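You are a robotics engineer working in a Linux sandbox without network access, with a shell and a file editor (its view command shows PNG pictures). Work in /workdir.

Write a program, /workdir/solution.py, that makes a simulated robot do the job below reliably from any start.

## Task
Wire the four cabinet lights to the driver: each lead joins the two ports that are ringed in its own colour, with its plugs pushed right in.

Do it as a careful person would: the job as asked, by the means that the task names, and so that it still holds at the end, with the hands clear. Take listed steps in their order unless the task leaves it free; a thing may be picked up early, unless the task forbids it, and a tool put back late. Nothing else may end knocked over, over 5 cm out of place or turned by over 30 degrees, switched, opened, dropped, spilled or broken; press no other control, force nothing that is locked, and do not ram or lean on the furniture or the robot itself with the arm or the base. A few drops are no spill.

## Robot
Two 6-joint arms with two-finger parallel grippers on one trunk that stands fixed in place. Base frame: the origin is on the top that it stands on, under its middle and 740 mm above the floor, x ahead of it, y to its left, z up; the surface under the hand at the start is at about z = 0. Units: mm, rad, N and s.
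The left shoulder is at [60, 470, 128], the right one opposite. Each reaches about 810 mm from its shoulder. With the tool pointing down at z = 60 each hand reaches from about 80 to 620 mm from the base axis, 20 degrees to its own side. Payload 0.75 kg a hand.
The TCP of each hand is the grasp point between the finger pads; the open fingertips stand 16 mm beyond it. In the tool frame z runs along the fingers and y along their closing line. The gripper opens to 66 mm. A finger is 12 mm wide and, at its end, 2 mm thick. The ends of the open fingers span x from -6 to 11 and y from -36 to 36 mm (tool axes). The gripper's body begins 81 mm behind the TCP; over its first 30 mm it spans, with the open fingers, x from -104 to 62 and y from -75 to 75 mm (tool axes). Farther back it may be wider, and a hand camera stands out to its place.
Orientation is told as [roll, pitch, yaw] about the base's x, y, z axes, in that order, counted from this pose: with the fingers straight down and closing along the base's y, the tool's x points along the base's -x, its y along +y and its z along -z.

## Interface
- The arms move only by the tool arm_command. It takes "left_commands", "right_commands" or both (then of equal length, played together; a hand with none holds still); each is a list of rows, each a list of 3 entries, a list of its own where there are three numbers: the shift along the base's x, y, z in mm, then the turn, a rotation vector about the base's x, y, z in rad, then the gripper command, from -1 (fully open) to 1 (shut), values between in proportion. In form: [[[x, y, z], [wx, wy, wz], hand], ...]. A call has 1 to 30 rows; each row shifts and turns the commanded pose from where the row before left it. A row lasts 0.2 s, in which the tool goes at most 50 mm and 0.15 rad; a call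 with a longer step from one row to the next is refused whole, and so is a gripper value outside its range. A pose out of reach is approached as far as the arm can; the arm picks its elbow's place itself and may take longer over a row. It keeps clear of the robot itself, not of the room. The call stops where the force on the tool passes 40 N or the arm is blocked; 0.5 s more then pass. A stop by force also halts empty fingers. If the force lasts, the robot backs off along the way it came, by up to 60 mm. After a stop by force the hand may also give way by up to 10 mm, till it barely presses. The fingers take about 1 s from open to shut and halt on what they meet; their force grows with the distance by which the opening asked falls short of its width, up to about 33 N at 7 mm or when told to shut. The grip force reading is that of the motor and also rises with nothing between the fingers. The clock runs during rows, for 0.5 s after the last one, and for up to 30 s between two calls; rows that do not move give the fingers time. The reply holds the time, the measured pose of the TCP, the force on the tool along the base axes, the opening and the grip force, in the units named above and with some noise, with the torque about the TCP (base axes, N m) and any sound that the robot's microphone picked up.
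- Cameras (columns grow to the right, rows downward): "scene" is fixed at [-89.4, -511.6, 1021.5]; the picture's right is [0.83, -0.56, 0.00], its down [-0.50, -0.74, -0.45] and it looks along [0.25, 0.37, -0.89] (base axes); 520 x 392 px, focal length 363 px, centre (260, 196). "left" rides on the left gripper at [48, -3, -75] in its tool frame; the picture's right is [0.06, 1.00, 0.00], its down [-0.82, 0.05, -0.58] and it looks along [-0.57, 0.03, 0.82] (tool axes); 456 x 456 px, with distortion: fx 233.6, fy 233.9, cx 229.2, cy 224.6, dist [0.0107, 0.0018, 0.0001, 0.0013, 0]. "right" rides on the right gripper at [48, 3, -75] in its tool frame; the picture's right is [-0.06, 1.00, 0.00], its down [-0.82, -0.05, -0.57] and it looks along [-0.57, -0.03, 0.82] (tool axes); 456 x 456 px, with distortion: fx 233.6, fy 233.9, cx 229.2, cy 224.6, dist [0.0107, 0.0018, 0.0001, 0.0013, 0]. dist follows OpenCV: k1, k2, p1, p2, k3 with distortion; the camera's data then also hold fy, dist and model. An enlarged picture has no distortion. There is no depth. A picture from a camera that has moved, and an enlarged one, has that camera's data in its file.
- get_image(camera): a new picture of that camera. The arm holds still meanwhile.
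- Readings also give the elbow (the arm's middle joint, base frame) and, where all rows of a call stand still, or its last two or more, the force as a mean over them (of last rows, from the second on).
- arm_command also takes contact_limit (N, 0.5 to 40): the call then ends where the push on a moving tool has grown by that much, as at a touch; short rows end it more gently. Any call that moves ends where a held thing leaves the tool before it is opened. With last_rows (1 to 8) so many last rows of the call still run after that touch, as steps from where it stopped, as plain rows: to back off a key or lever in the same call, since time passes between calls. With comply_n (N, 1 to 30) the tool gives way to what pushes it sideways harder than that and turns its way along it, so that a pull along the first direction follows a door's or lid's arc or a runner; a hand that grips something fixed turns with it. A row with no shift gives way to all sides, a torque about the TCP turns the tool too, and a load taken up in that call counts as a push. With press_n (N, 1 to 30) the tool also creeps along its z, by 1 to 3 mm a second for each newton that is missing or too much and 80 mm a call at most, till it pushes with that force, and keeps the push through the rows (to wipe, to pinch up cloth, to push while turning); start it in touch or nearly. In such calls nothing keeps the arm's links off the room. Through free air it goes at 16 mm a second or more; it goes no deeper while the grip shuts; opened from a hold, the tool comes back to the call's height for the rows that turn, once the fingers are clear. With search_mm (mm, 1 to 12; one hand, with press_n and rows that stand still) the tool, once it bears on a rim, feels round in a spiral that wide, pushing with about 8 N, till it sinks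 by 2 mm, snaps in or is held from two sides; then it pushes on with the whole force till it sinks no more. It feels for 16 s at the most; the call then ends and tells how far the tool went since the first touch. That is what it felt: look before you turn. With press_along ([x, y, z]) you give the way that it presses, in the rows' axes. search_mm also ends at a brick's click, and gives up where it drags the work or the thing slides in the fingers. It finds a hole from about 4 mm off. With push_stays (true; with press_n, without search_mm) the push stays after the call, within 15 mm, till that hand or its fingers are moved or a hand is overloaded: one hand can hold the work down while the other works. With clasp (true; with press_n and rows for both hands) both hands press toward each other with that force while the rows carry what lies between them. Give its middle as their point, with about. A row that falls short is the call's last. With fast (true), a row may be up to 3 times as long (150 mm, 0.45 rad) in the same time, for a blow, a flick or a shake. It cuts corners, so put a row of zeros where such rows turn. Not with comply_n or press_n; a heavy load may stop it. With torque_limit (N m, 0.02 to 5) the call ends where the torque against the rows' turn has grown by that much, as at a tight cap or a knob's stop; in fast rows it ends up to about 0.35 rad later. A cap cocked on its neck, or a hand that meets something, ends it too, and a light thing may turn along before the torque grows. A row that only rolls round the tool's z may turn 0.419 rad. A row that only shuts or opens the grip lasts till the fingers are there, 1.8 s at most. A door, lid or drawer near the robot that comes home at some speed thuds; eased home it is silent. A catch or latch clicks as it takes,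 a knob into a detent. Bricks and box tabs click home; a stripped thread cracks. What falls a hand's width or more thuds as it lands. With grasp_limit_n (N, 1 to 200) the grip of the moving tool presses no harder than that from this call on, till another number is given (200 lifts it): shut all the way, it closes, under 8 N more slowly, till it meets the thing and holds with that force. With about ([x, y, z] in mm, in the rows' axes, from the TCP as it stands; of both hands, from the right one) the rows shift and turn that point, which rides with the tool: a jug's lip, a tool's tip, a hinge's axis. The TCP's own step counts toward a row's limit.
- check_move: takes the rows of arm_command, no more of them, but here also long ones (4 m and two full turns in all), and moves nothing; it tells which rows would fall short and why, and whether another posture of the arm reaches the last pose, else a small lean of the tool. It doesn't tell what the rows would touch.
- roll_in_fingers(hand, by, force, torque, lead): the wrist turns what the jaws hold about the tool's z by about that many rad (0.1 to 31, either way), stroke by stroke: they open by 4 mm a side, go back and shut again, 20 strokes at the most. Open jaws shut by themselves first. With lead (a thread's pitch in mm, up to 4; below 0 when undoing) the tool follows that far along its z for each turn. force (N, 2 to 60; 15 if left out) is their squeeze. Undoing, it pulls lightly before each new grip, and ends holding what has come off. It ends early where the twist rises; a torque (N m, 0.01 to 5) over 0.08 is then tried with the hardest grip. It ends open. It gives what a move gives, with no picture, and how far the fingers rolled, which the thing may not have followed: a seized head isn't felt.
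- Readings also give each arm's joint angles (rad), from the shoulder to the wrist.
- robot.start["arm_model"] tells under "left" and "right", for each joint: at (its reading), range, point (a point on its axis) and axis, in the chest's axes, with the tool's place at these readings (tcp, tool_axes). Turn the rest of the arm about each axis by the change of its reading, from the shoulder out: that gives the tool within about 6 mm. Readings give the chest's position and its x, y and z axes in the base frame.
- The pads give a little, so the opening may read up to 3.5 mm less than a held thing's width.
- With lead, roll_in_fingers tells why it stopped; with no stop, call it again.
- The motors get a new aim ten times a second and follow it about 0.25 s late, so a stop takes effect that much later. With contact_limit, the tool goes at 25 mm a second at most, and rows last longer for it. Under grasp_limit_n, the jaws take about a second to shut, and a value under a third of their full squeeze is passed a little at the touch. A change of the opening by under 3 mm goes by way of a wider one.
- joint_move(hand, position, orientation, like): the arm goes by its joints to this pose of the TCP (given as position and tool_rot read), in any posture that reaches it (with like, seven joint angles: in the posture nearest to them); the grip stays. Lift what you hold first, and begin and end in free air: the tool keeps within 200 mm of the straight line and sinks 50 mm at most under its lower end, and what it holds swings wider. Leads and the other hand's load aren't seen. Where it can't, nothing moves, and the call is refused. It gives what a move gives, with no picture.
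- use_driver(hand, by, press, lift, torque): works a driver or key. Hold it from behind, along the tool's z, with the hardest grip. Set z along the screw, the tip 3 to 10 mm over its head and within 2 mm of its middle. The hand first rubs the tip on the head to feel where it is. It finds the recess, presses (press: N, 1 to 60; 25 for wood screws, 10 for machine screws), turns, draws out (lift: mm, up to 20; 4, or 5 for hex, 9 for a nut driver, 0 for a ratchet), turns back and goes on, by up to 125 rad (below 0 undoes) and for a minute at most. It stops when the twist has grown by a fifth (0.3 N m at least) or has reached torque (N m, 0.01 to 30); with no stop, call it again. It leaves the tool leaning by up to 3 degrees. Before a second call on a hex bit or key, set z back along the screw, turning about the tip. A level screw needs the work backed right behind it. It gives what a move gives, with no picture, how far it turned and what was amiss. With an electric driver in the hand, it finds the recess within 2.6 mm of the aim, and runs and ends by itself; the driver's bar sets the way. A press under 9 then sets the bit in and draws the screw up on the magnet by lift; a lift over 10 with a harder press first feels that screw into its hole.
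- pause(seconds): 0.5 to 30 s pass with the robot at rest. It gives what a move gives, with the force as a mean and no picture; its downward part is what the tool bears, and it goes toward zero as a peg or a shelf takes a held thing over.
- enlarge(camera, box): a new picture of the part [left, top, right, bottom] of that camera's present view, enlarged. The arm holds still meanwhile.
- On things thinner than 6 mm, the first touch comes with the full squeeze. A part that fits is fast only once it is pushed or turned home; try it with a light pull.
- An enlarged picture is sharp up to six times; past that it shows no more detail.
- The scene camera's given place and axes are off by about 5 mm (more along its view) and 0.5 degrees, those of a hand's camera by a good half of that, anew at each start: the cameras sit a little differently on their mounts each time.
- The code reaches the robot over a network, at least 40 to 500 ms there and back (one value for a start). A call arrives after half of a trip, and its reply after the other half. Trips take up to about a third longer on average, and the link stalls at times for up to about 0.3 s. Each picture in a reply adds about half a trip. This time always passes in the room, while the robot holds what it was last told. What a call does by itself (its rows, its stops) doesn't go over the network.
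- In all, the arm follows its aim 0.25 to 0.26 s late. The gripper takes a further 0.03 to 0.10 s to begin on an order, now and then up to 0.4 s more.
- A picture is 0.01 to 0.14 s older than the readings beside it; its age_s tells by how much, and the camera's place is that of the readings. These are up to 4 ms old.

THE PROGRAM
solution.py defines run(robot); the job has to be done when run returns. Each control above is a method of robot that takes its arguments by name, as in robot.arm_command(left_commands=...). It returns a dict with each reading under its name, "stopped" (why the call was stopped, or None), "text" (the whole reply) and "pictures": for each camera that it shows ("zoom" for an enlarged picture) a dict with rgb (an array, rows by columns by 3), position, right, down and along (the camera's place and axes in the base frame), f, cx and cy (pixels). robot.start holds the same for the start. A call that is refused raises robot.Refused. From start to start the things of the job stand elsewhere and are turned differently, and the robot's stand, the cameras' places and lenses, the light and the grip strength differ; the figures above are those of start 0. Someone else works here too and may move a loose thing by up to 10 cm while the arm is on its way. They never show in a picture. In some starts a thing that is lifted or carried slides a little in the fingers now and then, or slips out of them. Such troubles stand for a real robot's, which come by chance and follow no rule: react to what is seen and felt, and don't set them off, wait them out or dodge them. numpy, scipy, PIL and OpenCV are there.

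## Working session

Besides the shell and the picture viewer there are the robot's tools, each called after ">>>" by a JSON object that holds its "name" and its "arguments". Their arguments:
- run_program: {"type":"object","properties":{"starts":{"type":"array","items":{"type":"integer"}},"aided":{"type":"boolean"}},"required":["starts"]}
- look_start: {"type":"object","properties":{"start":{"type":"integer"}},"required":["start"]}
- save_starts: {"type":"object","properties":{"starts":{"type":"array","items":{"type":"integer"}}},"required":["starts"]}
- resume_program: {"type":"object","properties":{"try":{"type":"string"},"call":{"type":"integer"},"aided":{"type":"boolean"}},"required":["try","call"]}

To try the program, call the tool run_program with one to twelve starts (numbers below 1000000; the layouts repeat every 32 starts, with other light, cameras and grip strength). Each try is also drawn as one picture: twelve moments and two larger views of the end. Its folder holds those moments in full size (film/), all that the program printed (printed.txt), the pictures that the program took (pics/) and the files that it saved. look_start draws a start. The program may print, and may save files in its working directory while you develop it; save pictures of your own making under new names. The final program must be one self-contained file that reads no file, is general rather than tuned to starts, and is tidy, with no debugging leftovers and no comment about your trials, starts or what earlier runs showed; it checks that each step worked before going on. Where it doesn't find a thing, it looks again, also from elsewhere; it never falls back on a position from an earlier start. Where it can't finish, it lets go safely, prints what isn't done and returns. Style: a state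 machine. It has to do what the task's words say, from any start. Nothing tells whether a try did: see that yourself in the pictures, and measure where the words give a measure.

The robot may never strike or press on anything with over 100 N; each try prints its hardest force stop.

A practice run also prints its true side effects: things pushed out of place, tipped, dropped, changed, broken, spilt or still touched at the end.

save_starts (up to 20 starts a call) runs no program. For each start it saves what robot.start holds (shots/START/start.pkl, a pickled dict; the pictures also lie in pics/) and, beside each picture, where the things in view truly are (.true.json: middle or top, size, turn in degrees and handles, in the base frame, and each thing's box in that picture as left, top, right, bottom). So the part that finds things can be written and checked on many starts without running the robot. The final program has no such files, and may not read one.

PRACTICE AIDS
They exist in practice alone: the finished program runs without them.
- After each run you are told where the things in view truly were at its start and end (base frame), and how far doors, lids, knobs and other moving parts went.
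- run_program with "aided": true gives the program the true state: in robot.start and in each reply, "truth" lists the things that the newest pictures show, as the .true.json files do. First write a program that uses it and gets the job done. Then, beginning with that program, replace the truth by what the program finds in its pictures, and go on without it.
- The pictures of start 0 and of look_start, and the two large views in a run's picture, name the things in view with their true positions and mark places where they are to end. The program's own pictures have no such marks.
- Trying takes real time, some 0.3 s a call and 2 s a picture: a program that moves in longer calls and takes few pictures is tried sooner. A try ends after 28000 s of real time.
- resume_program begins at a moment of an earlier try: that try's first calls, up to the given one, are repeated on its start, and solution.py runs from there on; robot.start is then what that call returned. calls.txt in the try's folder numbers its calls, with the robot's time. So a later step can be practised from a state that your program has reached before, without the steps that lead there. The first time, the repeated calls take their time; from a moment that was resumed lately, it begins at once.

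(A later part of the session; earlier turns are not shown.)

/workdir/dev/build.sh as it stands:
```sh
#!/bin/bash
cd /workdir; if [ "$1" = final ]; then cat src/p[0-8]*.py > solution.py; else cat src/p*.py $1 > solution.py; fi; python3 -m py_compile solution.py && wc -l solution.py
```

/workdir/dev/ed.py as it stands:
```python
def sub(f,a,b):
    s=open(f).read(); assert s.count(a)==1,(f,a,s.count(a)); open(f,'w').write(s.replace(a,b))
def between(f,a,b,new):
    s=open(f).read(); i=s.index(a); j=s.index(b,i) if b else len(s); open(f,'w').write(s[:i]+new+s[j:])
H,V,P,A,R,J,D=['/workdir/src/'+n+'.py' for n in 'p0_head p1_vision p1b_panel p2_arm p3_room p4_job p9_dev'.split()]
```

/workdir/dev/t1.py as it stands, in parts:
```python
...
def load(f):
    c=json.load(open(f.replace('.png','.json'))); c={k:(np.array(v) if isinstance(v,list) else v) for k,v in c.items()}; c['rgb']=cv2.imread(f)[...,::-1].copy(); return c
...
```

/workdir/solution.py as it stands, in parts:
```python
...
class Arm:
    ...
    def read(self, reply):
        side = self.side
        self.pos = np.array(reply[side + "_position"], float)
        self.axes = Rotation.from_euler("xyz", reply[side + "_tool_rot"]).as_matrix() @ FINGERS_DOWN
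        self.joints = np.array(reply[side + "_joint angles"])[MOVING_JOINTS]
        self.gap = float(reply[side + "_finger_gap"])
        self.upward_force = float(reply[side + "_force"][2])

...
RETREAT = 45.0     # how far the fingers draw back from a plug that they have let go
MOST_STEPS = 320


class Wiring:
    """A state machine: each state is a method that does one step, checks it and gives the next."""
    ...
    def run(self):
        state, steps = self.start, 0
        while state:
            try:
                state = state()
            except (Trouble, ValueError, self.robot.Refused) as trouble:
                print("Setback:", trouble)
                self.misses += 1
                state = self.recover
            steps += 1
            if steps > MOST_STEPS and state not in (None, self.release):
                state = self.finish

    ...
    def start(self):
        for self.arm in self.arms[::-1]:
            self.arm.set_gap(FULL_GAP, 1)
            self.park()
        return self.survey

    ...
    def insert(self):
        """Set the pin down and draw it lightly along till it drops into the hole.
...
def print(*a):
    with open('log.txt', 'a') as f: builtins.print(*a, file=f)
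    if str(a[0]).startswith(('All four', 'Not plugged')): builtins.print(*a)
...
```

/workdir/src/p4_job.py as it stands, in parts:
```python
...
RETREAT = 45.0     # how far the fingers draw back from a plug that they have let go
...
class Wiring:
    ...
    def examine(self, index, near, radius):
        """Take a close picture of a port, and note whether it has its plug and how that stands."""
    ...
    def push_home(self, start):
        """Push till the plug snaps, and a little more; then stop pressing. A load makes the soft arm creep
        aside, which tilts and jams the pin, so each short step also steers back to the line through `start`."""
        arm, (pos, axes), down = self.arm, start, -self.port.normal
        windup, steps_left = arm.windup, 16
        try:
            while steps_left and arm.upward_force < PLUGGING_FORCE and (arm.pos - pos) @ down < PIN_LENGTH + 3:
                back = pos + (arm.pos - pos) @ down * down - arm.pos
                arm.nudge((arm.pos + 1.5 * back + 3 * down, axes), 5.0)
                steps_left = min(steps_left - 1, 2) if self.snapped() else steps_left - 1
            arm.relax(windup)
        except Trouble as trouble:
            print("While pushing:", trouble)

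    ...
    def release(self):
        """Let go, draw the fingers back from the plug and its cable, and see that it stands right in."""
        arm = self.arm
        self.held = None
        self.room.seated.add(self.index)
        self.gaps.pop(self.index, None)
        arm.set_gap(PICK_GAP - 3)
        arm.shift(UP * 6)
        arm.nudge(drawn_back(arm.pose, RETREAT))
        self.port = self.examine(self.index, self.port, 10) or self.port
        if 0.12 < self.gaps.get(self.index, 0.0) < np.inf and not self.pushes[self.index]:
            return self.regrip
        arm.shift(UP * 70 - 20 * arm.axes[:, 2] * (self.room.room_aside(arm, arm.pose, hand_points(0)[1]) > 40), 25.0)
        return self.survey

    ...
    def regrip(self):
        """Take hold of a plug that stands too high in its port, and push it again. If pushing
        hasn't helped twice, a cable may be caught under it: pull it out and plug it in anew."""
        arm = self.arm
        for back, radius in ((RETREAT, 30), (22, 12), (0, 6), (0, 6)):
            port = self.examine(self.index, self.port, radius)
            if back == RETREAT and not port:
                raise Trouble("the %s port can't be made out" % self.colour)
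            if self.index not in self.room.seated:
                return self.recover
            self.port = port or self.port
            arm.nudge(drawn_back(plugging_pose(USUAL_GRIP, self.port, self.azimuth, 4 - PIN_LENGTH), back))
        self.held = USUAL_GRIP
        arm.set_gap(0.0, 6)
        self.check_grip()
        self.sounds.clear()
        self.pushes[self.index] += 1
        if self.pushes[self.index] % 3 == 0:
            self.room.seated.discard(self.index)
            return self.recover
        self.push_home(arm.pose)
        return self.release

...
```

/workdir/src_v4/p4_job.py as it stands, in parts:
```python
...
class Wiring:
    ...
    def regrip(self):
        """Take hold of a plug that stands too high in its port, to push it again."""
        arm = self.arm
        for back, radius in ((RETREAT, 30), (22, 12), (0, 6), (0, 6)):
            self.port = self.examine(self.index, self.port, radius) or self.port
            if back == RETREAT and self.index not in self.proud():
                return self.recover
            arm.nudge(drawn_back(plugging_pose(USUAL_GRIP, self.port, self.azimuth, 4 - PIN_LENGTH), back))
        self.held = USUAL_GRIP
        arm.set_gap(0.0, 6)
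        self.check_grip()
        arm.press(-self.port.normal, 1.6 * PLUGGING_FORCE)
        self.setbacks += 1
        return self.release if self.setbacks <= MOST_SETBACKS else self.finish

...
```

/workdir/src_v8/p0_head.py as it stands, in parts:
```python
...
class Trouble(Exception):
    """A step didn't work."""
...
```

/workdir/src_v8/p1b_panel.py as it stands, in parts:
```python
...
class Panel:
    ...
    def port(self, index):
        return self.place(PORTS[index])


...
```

View /workdir/view/a.png

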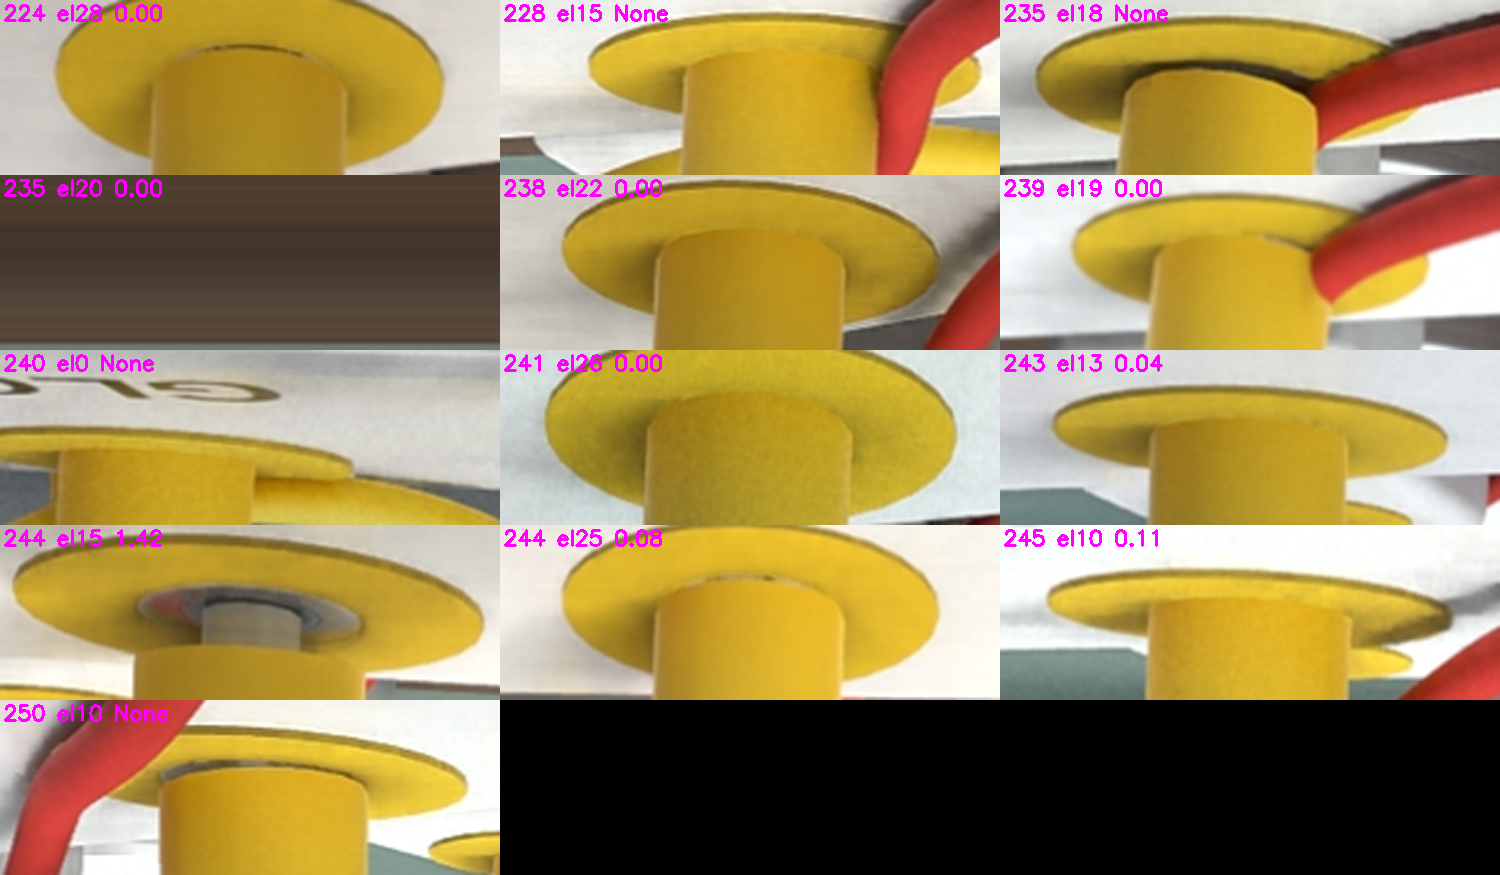

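```bash
cd /workdir; cat > dev/e13.py <<'EOF'
from ed import *
sub(J,'if 0.12 < self.gaps.get(self.index, 0.0) < np.inf and not self.pushes[self.index]:','if 0.1 < self.gaps.get(self.index, 1.0) < np.inf and not self.pushes[self.index]:')
sub(J,'''and see that it stands right in."""''','''and see that it stands right in.
        If it doesn't, or the picture can't tell, it is pushed once more."""''')
sub(J,'''            port = self.examine(self.index, self.port, radius)
            if back == RETREAT and not port:
                raise Trouble("the %s port can't be made out" % self.colour)
            if self.index not in self.room.seated:
                return self.recover
            self.port = port or self.port
''','''            self.port = self.examine(self.index, self.port, radius) or self.port
            if not self.port.quality:
                raise Trouble("the %s port can't be made out" % self.colour)
            if self.index not in self.room.seated:
                return self.recover
''')
sub(J,'min(steps_left - 1, 2) if','min(steps_left - 1, 3) if')
EOF
PYTHONPATH=dev python3 dev/e13.py; for s in 235 239 241 245 242; do n=$(grep -n "== brush" runs/034_start$s/printed.txt | head -1 | cut -d: -f1); echo "# $s"; sed -n "$((n-15)),$((n+3))p" runs/034_start$s/printed.txt | sed -E 's/ held \[[^]]*\]//; s/ +/ /g' | cut -c1-110; done
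```

```text
# 235
 port [441.8 -74.1 40.1] q0.70 off along 0.1 across -0.3 h 4.4 az -50 ang 34.8 ahead 6.2 q0.88
== insert t361 pic76 right green 6
 port [442.2 -73.9 40.2] q0.70 off along 0.7 across 0.2 h 2.3 az -50 ang 34.8 ahead 6.3 q0.80
 port [442.2 -74.2 40.2] q0.69 off along -0.2 across 0.6 h -1.3 az -50 ang 34.8 ahead 6.3 q0.91
 port [442.1 -74.1 40. ] q0.72 off along -0.2 across 0.7 h -1.4 az -50 ang 34.8 ahead 6.2 q0.83
 port [442.4 -74.2 40. ] q0.70 off along -0.4 across 1.0 h -1.4 az -50 ang 34.8 ahead 6.2 q0.85
 port [442.1 -74.1 39.9] q0.76 off along -0.5 across 1.1 h -1.5 az -50 ang 34.8 ahead 6.2 q0.83
 port [442.3 -74. 40.1] q0.70 off along -0.7 across 1.2 h -1.7 az -50 ang 34.8 ahead 6.2 q0.82
 port [442.3 -74.2 40.1] q0.67 off along 1.5 across 0.1 h -1.1 az -50 ang 34.8 ahead 6.2 q0.93
 port [442. -74. 40.1] q0.70 off along 0.4 across -1.4 h 0.0 az -50 ang 34.9 ahead 6.1 q0.82
 port [441.9 -74.1 40. ] q0.72 off along -4.6 across 0.3 h -1.4 az -50 ang 34.8 ahead 6.3 q0.80
 port [441.7 -74. 39.9] q0.74 off along -4.3 across -1.4 h 0.5 az -50 ang 34.9 ahead 6.2 q0.80
 port [442. -74.1 40.1] q0.70 off along 2.6 across -0.4 h 0.3 az -50 ang 34.8 ahead 6.3 q0.83
 port [441.7 -74.2 40. ] q0.69 off along 2.3 across -0.1 h -0.9 az -50 ang 34.8 ahead 6.3 q0.78
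 port [441.7 -74.1 39.8] q0.70 off along -6.5 across -2.5 h 0.2 az -50 ang 34.9 ahead 6.3 q0.90
== brush t409 pic89 right green 6
 port [441.3 -73.7 40.3] q0.80 off along -6.7 across -1.4 h 29.0 az -50 ang 34.8 ahead 6.3 q0.75
 cable None
Setback: the green plug didn't go in
# 239
 push [341.8 -91. 73. ] F 16.8 q5 1.78
 push [339.2 -89.5 69. ] F 16.4 q5 1.77
 push [339.1 -89.1 67. ] F 16.6 q5 1.77
 push [339.6 -89.1 64.4] F 17.8 q5 1.77
 push [340. -89.2 64.4] F 22.1 q5 1.77
 relax [339.8 -89.4 64.9] F 0.1
 from [342.3 -91.1 73.2]
 push [339.8 -89.4 64.7] F 7.5 q5 1.77
 push [339.9 -89.4 64.6] F 11.8 q5 1.76
 push [339.9 -89.4 64.5] F 13.8 q5 1.76
 push [340.1 -89.3 64.4] F 16.0 q5 1.77
 push [340.2 -89.1 64.3] F 19.2 q5 1.77
 push [340.2 -89.1 64.3] F 20.2 q5 1.76
 push [340.2 -89.1 64.3] F 22.2 q5 1.76
 relax [337.9 -89.4 65.1] F -1.1
== brush t439 pic91 right green 6
 port [328.4 -80.9 49.9] q0.70 off along -3.7 across -8.0 h 13.5 az -30 ang 26.7 ahead 4.9 q0.98
 cable None
Setback: the green plug didn't go in
# 241
 port [305.6 43.4 31. ] q0.76 off along 2.1 across 1.2 h 5.3 az -50 ang 41.9 ahead 6.7 q0.69
== insert t290 pic76 right green 6
 port [305.6 43. 31.3] q0.74 off along -0.0 across 0.9 h 0.9 az -50 ang 41.8 ahead 6.7 q0.83
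 port [305.4 43.1 31.1] q0.69 off along -1.1 across 0.4 h -2.2 az -50 ang 41.8 ahead 6.7 q0.78
 port [305.4 43.2 31.1] q0.67 off along -1.2 across 0.4 h -2.3 az -50 ang 41.7 ahead 6.6 q0.77
 port [305.3 42.9 31.3] q0.72 off along -1.4 across 0.5 h -2.3 az -50 ang 41.6 ahead 6.6 q0.79
 port [305.3 43. 31.1] q0.72 off along -1.5 across 0.5 h -2.3 az -50 ang 41.5 ahead 6.6 q0.75
 port [305.2 43. 31.1] q0.70 off along -1.6 across 0.6 h -2.4 az -50 ang 41.5 ahead 6.6 q0.77
 port [305.2 43. 30.9] q0.70 off along 2.9 across 0.1 h -0.8 az -50 ang 41.4 ahead 6.6 q0.76
 port [305.5 43.3 31.1] q0.67 off along 0.9 across 0.3 h -1.6 az -50 ang 41.4 ahead 6.6 q0.75
 port [305.1 43.1 31. ] q0.67 off along -0.8 across 1.1 h -2.3 az -50 ang 41.3 ahead 6.6 q0.81
 port [305.4 43.3 31.1] q0.70 off along -0.9 across 1.1 h -2.2 az -50 ang 41.2 ahead 6.5 q0.77
 port [305.3 43.1 31.1] q0.70 off along 5.2 across 2.4 h 2.7 az -50 ang 41.2 ahead 6.5 q0.75
 port [305.1 43.2 31.1] q0.63 off along 4.7 across 1.4 h -1.8 az -50 ang 41.1 ahead 6.5 q0.71
 port [305.2 43.4 31.5] q0.70 off along -4.6 across 0.1 h -2.3 az -50 ang 41.0 ahead 6.5 q0.83
== brush t334 pic89 right green 6
 port [306.7 43.9 31.1] q0.80 off along -5.5 across -1.0 h 25.9 az -50 ang 41.0 ahead 6.7 q0.79
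 cable None
Setback: the green plug didn't go in
# 245
 port [271.6 -35.4 33.6] q0.70 off along -1.3 across -0.8 h 3.8 az -60 ang 37.4 ahead 6.1 q0.78
== insert t399 pic87 right green 6
 port [271.3 -35.6 33.7] q0.74 off along -1.1 across 1.1 h 1.1 az -60 ang 37.3 ahead 6.1 q0.82
 port [271.5 -35.7 33.5] q0.70 off along -0.5 across 1.1 h -1.6 az -60 ang 37.3 ahead 6.1 q0.92
 port [271.5 -35.7 33.4] q0.74 off along -0.4 across 0.9 h -1.7 az -60 ang 37.3 ahead 6.0 q0.88
 port [271.4 -35.6 33.6] q0.74 off along -1.1 across 1.0 h -1.7 az -60 ang 37.2 ahead 5.8 q0.91
 port [271.5 -35.6 33.7] q0.74 off along -2.3 across 1.1 h -1.6 az -60 ang 37.1 ahead 5.5 q0.85
 port [271.4 -35.5 33.6] q0.70 off along -3.8 across 0.9 h -1.6 az -60 ang 37.1 ahead 5.1 q0.78
 port [271.2 -35.9 33.6] q0.70 off along -0.6 across -0.1 h -1.1 az -60 ang 37.0 ahead 5.2 q0.84
 port [271.3 -35.7 33.6] q0.70 off along -1.4 across -0.0 h -1.3 az -60 ang 36.9 ahead 5.2 q0.88
 port [271.4 -35.5 33.8] q0.72 off along -5.6 across -0.9 h -0.0 az -60 ang 36.9 ahead 5.3 q0.81
 port [271.4 -35.6 33.8] q0.74 off along -5.8 across -0.7 h -2.7 az -60 ang 36.9 ahead 5.3 q0.76
 port [271.3 -35.8 33.6] q0.69 off along 2.1 across 0.1 h -0.3 az -60 ang 37.0 ahead 5.4 q0.79
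 port [271.2 -35.9 33.4] q0.69 off along 2.1 across 0.7 h -1.3 az -60 ang 37.0 ahead 5.4 q0.71
 port [271.3 -35.9 33.8] q0.70 off along -6.6 across 0.5 h -1.1 az -60 ang 37.0 ahead 5.4 q0.73
== brush t446 pic100 right green 6
 port [272.5 -35.1 34.1] q0.81 off along -7.3 across -0.5 h 24.4 az -60 ang 37.0 ahead 5.5 q0.83
 cable None
Setback: the green plug didn't go in
# 242
 port [ 382.1 -107.4 29.2] q0.72 off along -1.1 across -3.6 h 4.7 az -50 ang 31.3 ahead 4.4 q0.96
== insert t458 pic121 right blue 7
 port [ 381.5 -107.7 29.2] q0.63 off along 0.3 across 1.4 h 0.0 az -50 ang 31.3 ahead 4.5 q0.96
 port [ 381.8 -107.4 29.1] q0.63 off along 0.6 across 1.8 h -1.2 az -50 ang 31.3 ahead 4.4 q0.98
 port [ 381.6 -107.3 29. ] q0.59 off along 0.2 across 1.4 h -1.3 az -50 ang 31.3 ahead 4.4 q1.00
 port [ 381.6 -107.3 29.1] q0.63 off along 0.2 across 1.3 h -1.4 az -50 ang 31.4 ahead 4.4 q1.00
 port [ 381.6 -107.4 29.1] q0.63 off along 0.2 across 1.2 h -1.4 az -50 ang 31.4 ahead 4.4 q1.00
 port [ 381.5 -107.3 29. ] q0.72 off along 0.1 across 1.1 h -1.5 az -50 ang 31.4 ahead 4.4 q1.00
 port [ 381.5 -107.5 29.1] q0.69 off along 2.6 across 0.5 h 1.5 az -50 ang 31.4 ahead 4.4 q1.00
 port [ 381.6 -107.5 29.4] q0.63 off along 1.7 across -0.2 h -0.9 az -50 ang 31.4 ahead 4.4 q0.96
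 port [ 381.7 -107.1 29.4] q0.70 off along -2.9 across -1.1 h 1.4 az -50 ang 31.4 ahead 4.4 q1.00
 port [ 381.6 -107.1 29.2] q0.65 off along -3.6 across 0.1 h -2.0 az -50 ang 31.4 ahead 4.4 q0.98
 port [ 381.4 -107.6 29.2] q0.63 off along 4.2 across -2.2 h 0.0 az -50 ang 31.5 ahead 4.5 q0.94
 port [ 381.5 -107.5 29. ] q0.61 off along 3.3 across 0.3 h -0.9 az -50 ang 31.5 ahead 4.4 q0.94
 port [ 381.7 -107.1 29.5] q0.72 off along -3.9 across -1.1 h 1.8 az -50 ang 31.5 ahead 4.5 q0.90
== brush t494 pic134 right blue 7
 port [ 383. -107.5 28.9] q0.72 off along -4.0 across -2.3 h 31.6 az -50 ang 31.6 ahead 4.4 q0.75
 cable None
Setback: the blue plug didn't go in
```

```bash
cd /workdir; cat > dev/e14.py <<'EOF'
from ed import *
sub(J,'MOST_STEPS = 320\n','MOST_STEPS, MOST_SECONDS = 320, 2400.0     # after these the job is given up\n')
sub(J,'if steps > MOST_STEPS and state not in','if (steps > MOST_STEPS or self.arm.clock > MOST_SECONDS) and state not in')
sub(A,'''        side = self.side
        self.pos =''','''        side, self.clock = self.side, float(reply["clock"])
        self.pos =''')
EOF
PYTHONPATH=dev python3 dev/e14.py; python3 -c "
import pickle; d=pickle.load(open('shots/0/start.pkl','rb')); print(d['clock'], list(d))"; dev/build.sh final; python3 -m pyflakes solution.py 2>&1 | head; awk 'length>120{print FILENAME": "FNR": "length}' solution.py; diff -r src_v8 src; python3 - <<'EOF'
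import pickle,sys
sys.path.insert(0,'/workdir')
import solution
class F:
    def __init__(s,st): s.start=st
n=0
for k in range(0,32,3):
    try: w=solution.Wiring(F(pickle.load(open(f'/workdir/shots/{k}/start.pkl','rb')))); print(k,[len(a.mount_errors) for a in w.arms],end='; ')
    except FileNotFoundError: pass
EOF
```

```text
0.0 ['stopped', 'text', 'clock', 'left_position', 'left_tool_rot', 'left_force', 'left_ft_torque', 'left_finger_gap', 'left_grasp_force', 'left_joint angles', 'left_elbow', 'right_position', 'right_tool_rot', 'right_force', 'right_ft_torque', 'right_finger_gap', 'right_grasp_force', 'right_joint angles', 'right_elbow', 'chest position', 'chest axes', 'pictures', 'arm_model']
1808 solution.py
python3.13: No module named pyflakes
diff -r src_v8/p1_vision.py src/p1_vision.py
88,90c88,90
< def find_edges(view, colour, pixels, normals, reach, least_tint):
<     """Along each outward normal, where the colour ends. Gives the places, whether each is
<     a clear edge, and the colour just outside it."""
---
> def find_edges(view, colour, pixels, normals, reach, least_tint, by_shade=False):
>     """Along each outward normal, where the colour ends or, `by_shade`, changes its shade.
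>     Gives the places, whether each is a clear edge, and the colour just outside it."""
100a101,104
>     if by_shade:
>         rgb = sample(view.rgb, track)
>         change = np.linalg.norm(rgb[:, mid - 3] - rgb[:, mid + 3], axis=-1)
>         fall = 0.2 * np.tanh(change / 40) * (inside > least_tint)
173a178,181
> def misfit_of(plug):
>     return plug.misfit
> 
> 
210c218
< def fit_plug(view, colour, guess, prior, reaches, usable=None):
---
> def fit_plug(view, colour, guess, prior, reaches, usable=None, by_shade=False):
217c225
<         found, good, _ = find_edges(view, colour, pixels, normals, max(reach * scale, 1.5), 0.25)
---
>         found, good, _ = find_edges(view, colour, pixels, normals, max(reach * scale, 1.5), 0.25, by_shade)
303a312,320
> def pin_shows(view, plug):
>     """Whether a bare metal pin stands out in front of the plug."""
>     side = unit(np.cross(plug.axis, plug.face - view.pos))
>     spine = np.array([plug.at(s) for s in np.linspace(3.5, 7, 8)])
>     pin, beside = [sample(view.rgb, view.project(np.r_[spine + t * side, spine - t * side])) for t in (1.7, 4.2)]
>     grey = np.ptp(pin, axis=1) < 0.3 * pin.max(1)
>     return (grey & (np.linalg.norm(pin - beside, axis=1) > 25)).mean() > 0.5
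> 
> 
306c323,324
<     up. These look much alike from above, so the fit is started from each of the `dips`."""
---
>     up. These look much alike from above, so the fit is started from each of the `dips`.
>     On a ground of its own colour, such as a painted line, only the shading shows its outline."""
312c330,337
<                 for axis in axes), key=lambda fit: fit.misfit)
---
>                 for axis in axes), key=misfit_of)
>     if 0.35 < plug.quality < 0.75:
>         face = view.on_level(view.project(plug.face), guess.middle[2])[0]
>         side = unit(np.cross(plug.axis, face - view.pos))
>         starts = [Plug(face + aside * side, plug.axis) for aside in (-1.2, 0, 1.2)]
>         if any(pin_shows(view, start) for start in starts):
>             fits = [fit_plug(view, colour, start, prior, (1.2, 0.8, 0.6), by_shade=True) for start in starts]
>             plug = min([plug] + fits, key=misfit_of)
326c351
<             kept.append(min(plug, refit_plug(view, colour, plug, rad([12, 36])), key=lambda fit: fit.misfit))
---
>             kept.append(min(plug, refit_plug(view, colour, plug, rad([12, 36])), key=misfit_of))
diff -r src_v8/p2_arm.py src/p2_arm.py
42c42
<         side = self.side
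---
>         side, self.clock = self.side, float(reply["clock"])
diff -r src_v8/p4_job.py src/p4_job.py
7c7
< MOST_STEPS = 320
---
> MOST_STEPS, MOST_SECONDS = 320, 2400.0     # after these the job is given up
35c35
<             if steps > MOST_STEPS and state not in (None, self.release):
---
>             if (steps > MOST_STEPS or self.arm.clock > MOST_SECONDS) and state not in (None, self.release):
158c158
<     def see_again(self, plug, half_widths=(42, 70)):
---
>     def see_again(self, plug, half_widths=(42, 70), must=True):
167c167,169
<         raise Trouble("the %s plug isn't where it was" % self.colour)
---
>         if must:
>             raise Trouble("the %s plug isn't where it was" % self.colour)
>         return plug
354c356
<                 steps_left = min(steps_left - 1, 2) if self.snapped() else steps_left - 1
---
>                 steps_left = min(steps_left - 1, 3) if self.snapped() else steps_left - 1
455c457
<             self.plugs = [plug] = [self.see_again(plug)]
---
>             self.plugs = [plug] = [self.see_again(plug, must=attempt < 2)]
597c599,600
<         """Let go, draw the fingers back from the plug and its cable, and see that it stands right in."""
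---
>         """Let go, draw the fingers back from the plug and its cable, and see that it stands right in.
>         If it doesn't, or the picture can't tell, it is pushed once more."""
606c609
<         if 0.12 < self.gaps.get(self.index, 0.0) < np.inf and not self.pushes[self.index]:
---
>         if 0.1 < self.gaps.get(self.index, 1.0) < np.inf and not self.pushes[self.index]:
643,644c646,647
<             port = self.examine(self.index, self.port, radius)
<             if back == RETREAT and not port:
---
>             self.port = self.examine(self.index, self.port, radius) or self.port
>             if not self.port.quality:
648d650
<             self.port = port or self.port
diff -r src_v8/p9_dev.py src/p9_dev.py
38c38
< _wrap(Wiring, 'see_again', lambda r, w, p, *a: print('   again', r, 'tool', w.arm.pos))
---
> _wrap(Wiring, 'see_again', lambda r, w, p, *a, **k: print('   again', r, 'tool', w.arm.pos))
0 [1, 1]; 3 [1, 1]; 6 [1, 1]; 9 [1, 1]; 12 [1, 1]; 15 [1, 0]; 18 [1, 1]; 21 [1, 1]; 24 [1, 1]; 27 [1, 1]; 30 [1, 1]; 
```

```bash
cd /workdir && wc -l solution.py && python3 -m py_compile solution.py && sed -n 1,80p solution.py && ls runs | tail -5
```

```text
1808 solution.py
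"""Wire the four cabinet lights to the driver: each lead joins the two ports ringed in its colour.

One hand works at a time while the other rests. The arms' readings are some millimetres off, so every
fine move is steered by the hand's own camera, which shows the fingers, the plug and the port together.
For each of the eight plugs the state machine `Wiring` goes through

    survey -> choose -> find -> approach -> grasp -> carry -> align -> insert -> push -> release

and at the end through `inspect` and `finish`. `lay_down` and `sweep_out` mend a poor grip, `brush` clears
a port of cables, `revisit` and `regrip` push a plug that stands too high, and `recover` takes up the work
after a step that failed.
Lengths are in mm, angles in rad and forces in N.
"""
import itertools
import re
from collections import Counter, namedtuple

import cv2
import numpy as np
from scipy.optimize import least_squares
from scipy.spatial.transform import Rotation

UP = np.array([0.0, 0.0, 1.0])
rad = np.radians


class Trouble(Exception):
    """A step didn't work."""


# ---------------------------------------------------------------- geometry

def first(option):
    return option[0]


def unit(v):
    v = np.asarray(v, float)
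    return v / np.maximum(np.linalg.norm(v, axis=-1, keepdims=True), 1e-9)


def norm(v):
    return float(np.linalg.norm(v))


def turn(rotvec):
    return Rotation.from_rotvec(rotvec).as_matrix()


def rotvec_of(matrix):
    return Rotation.from_matrix(matrix).as_rotvec()


def rot_y(a):
    c, s = np.cos(a), np.sin(a)
    return np.array([[c, 0, s], [0, 1, 0], [-s, 0, c]])


def rot_z(a):
    c, s = np.cos(a), np.sin(a)
    return np.array([[c, -s, 0], [s, c, 0], [0, 0, 1]])


def heading(a):
    return np.array([np.cos(a), np.sin(a), 0.0])


def circle(radius, count):
    a = np.arange(count) * 2 * np.pi / count
    return radius * np.stack([np.cos(a), np.sin(a), np.zeros(count)], 1)


def bearing(v):
    return float(np.arctan2(v[1], v[0]))


def wrap(a):
    return (a + np.pi) % (2 * np.pi) - np.pi


034_start242
034_start243
034_start244
034_start245
034_start250
```

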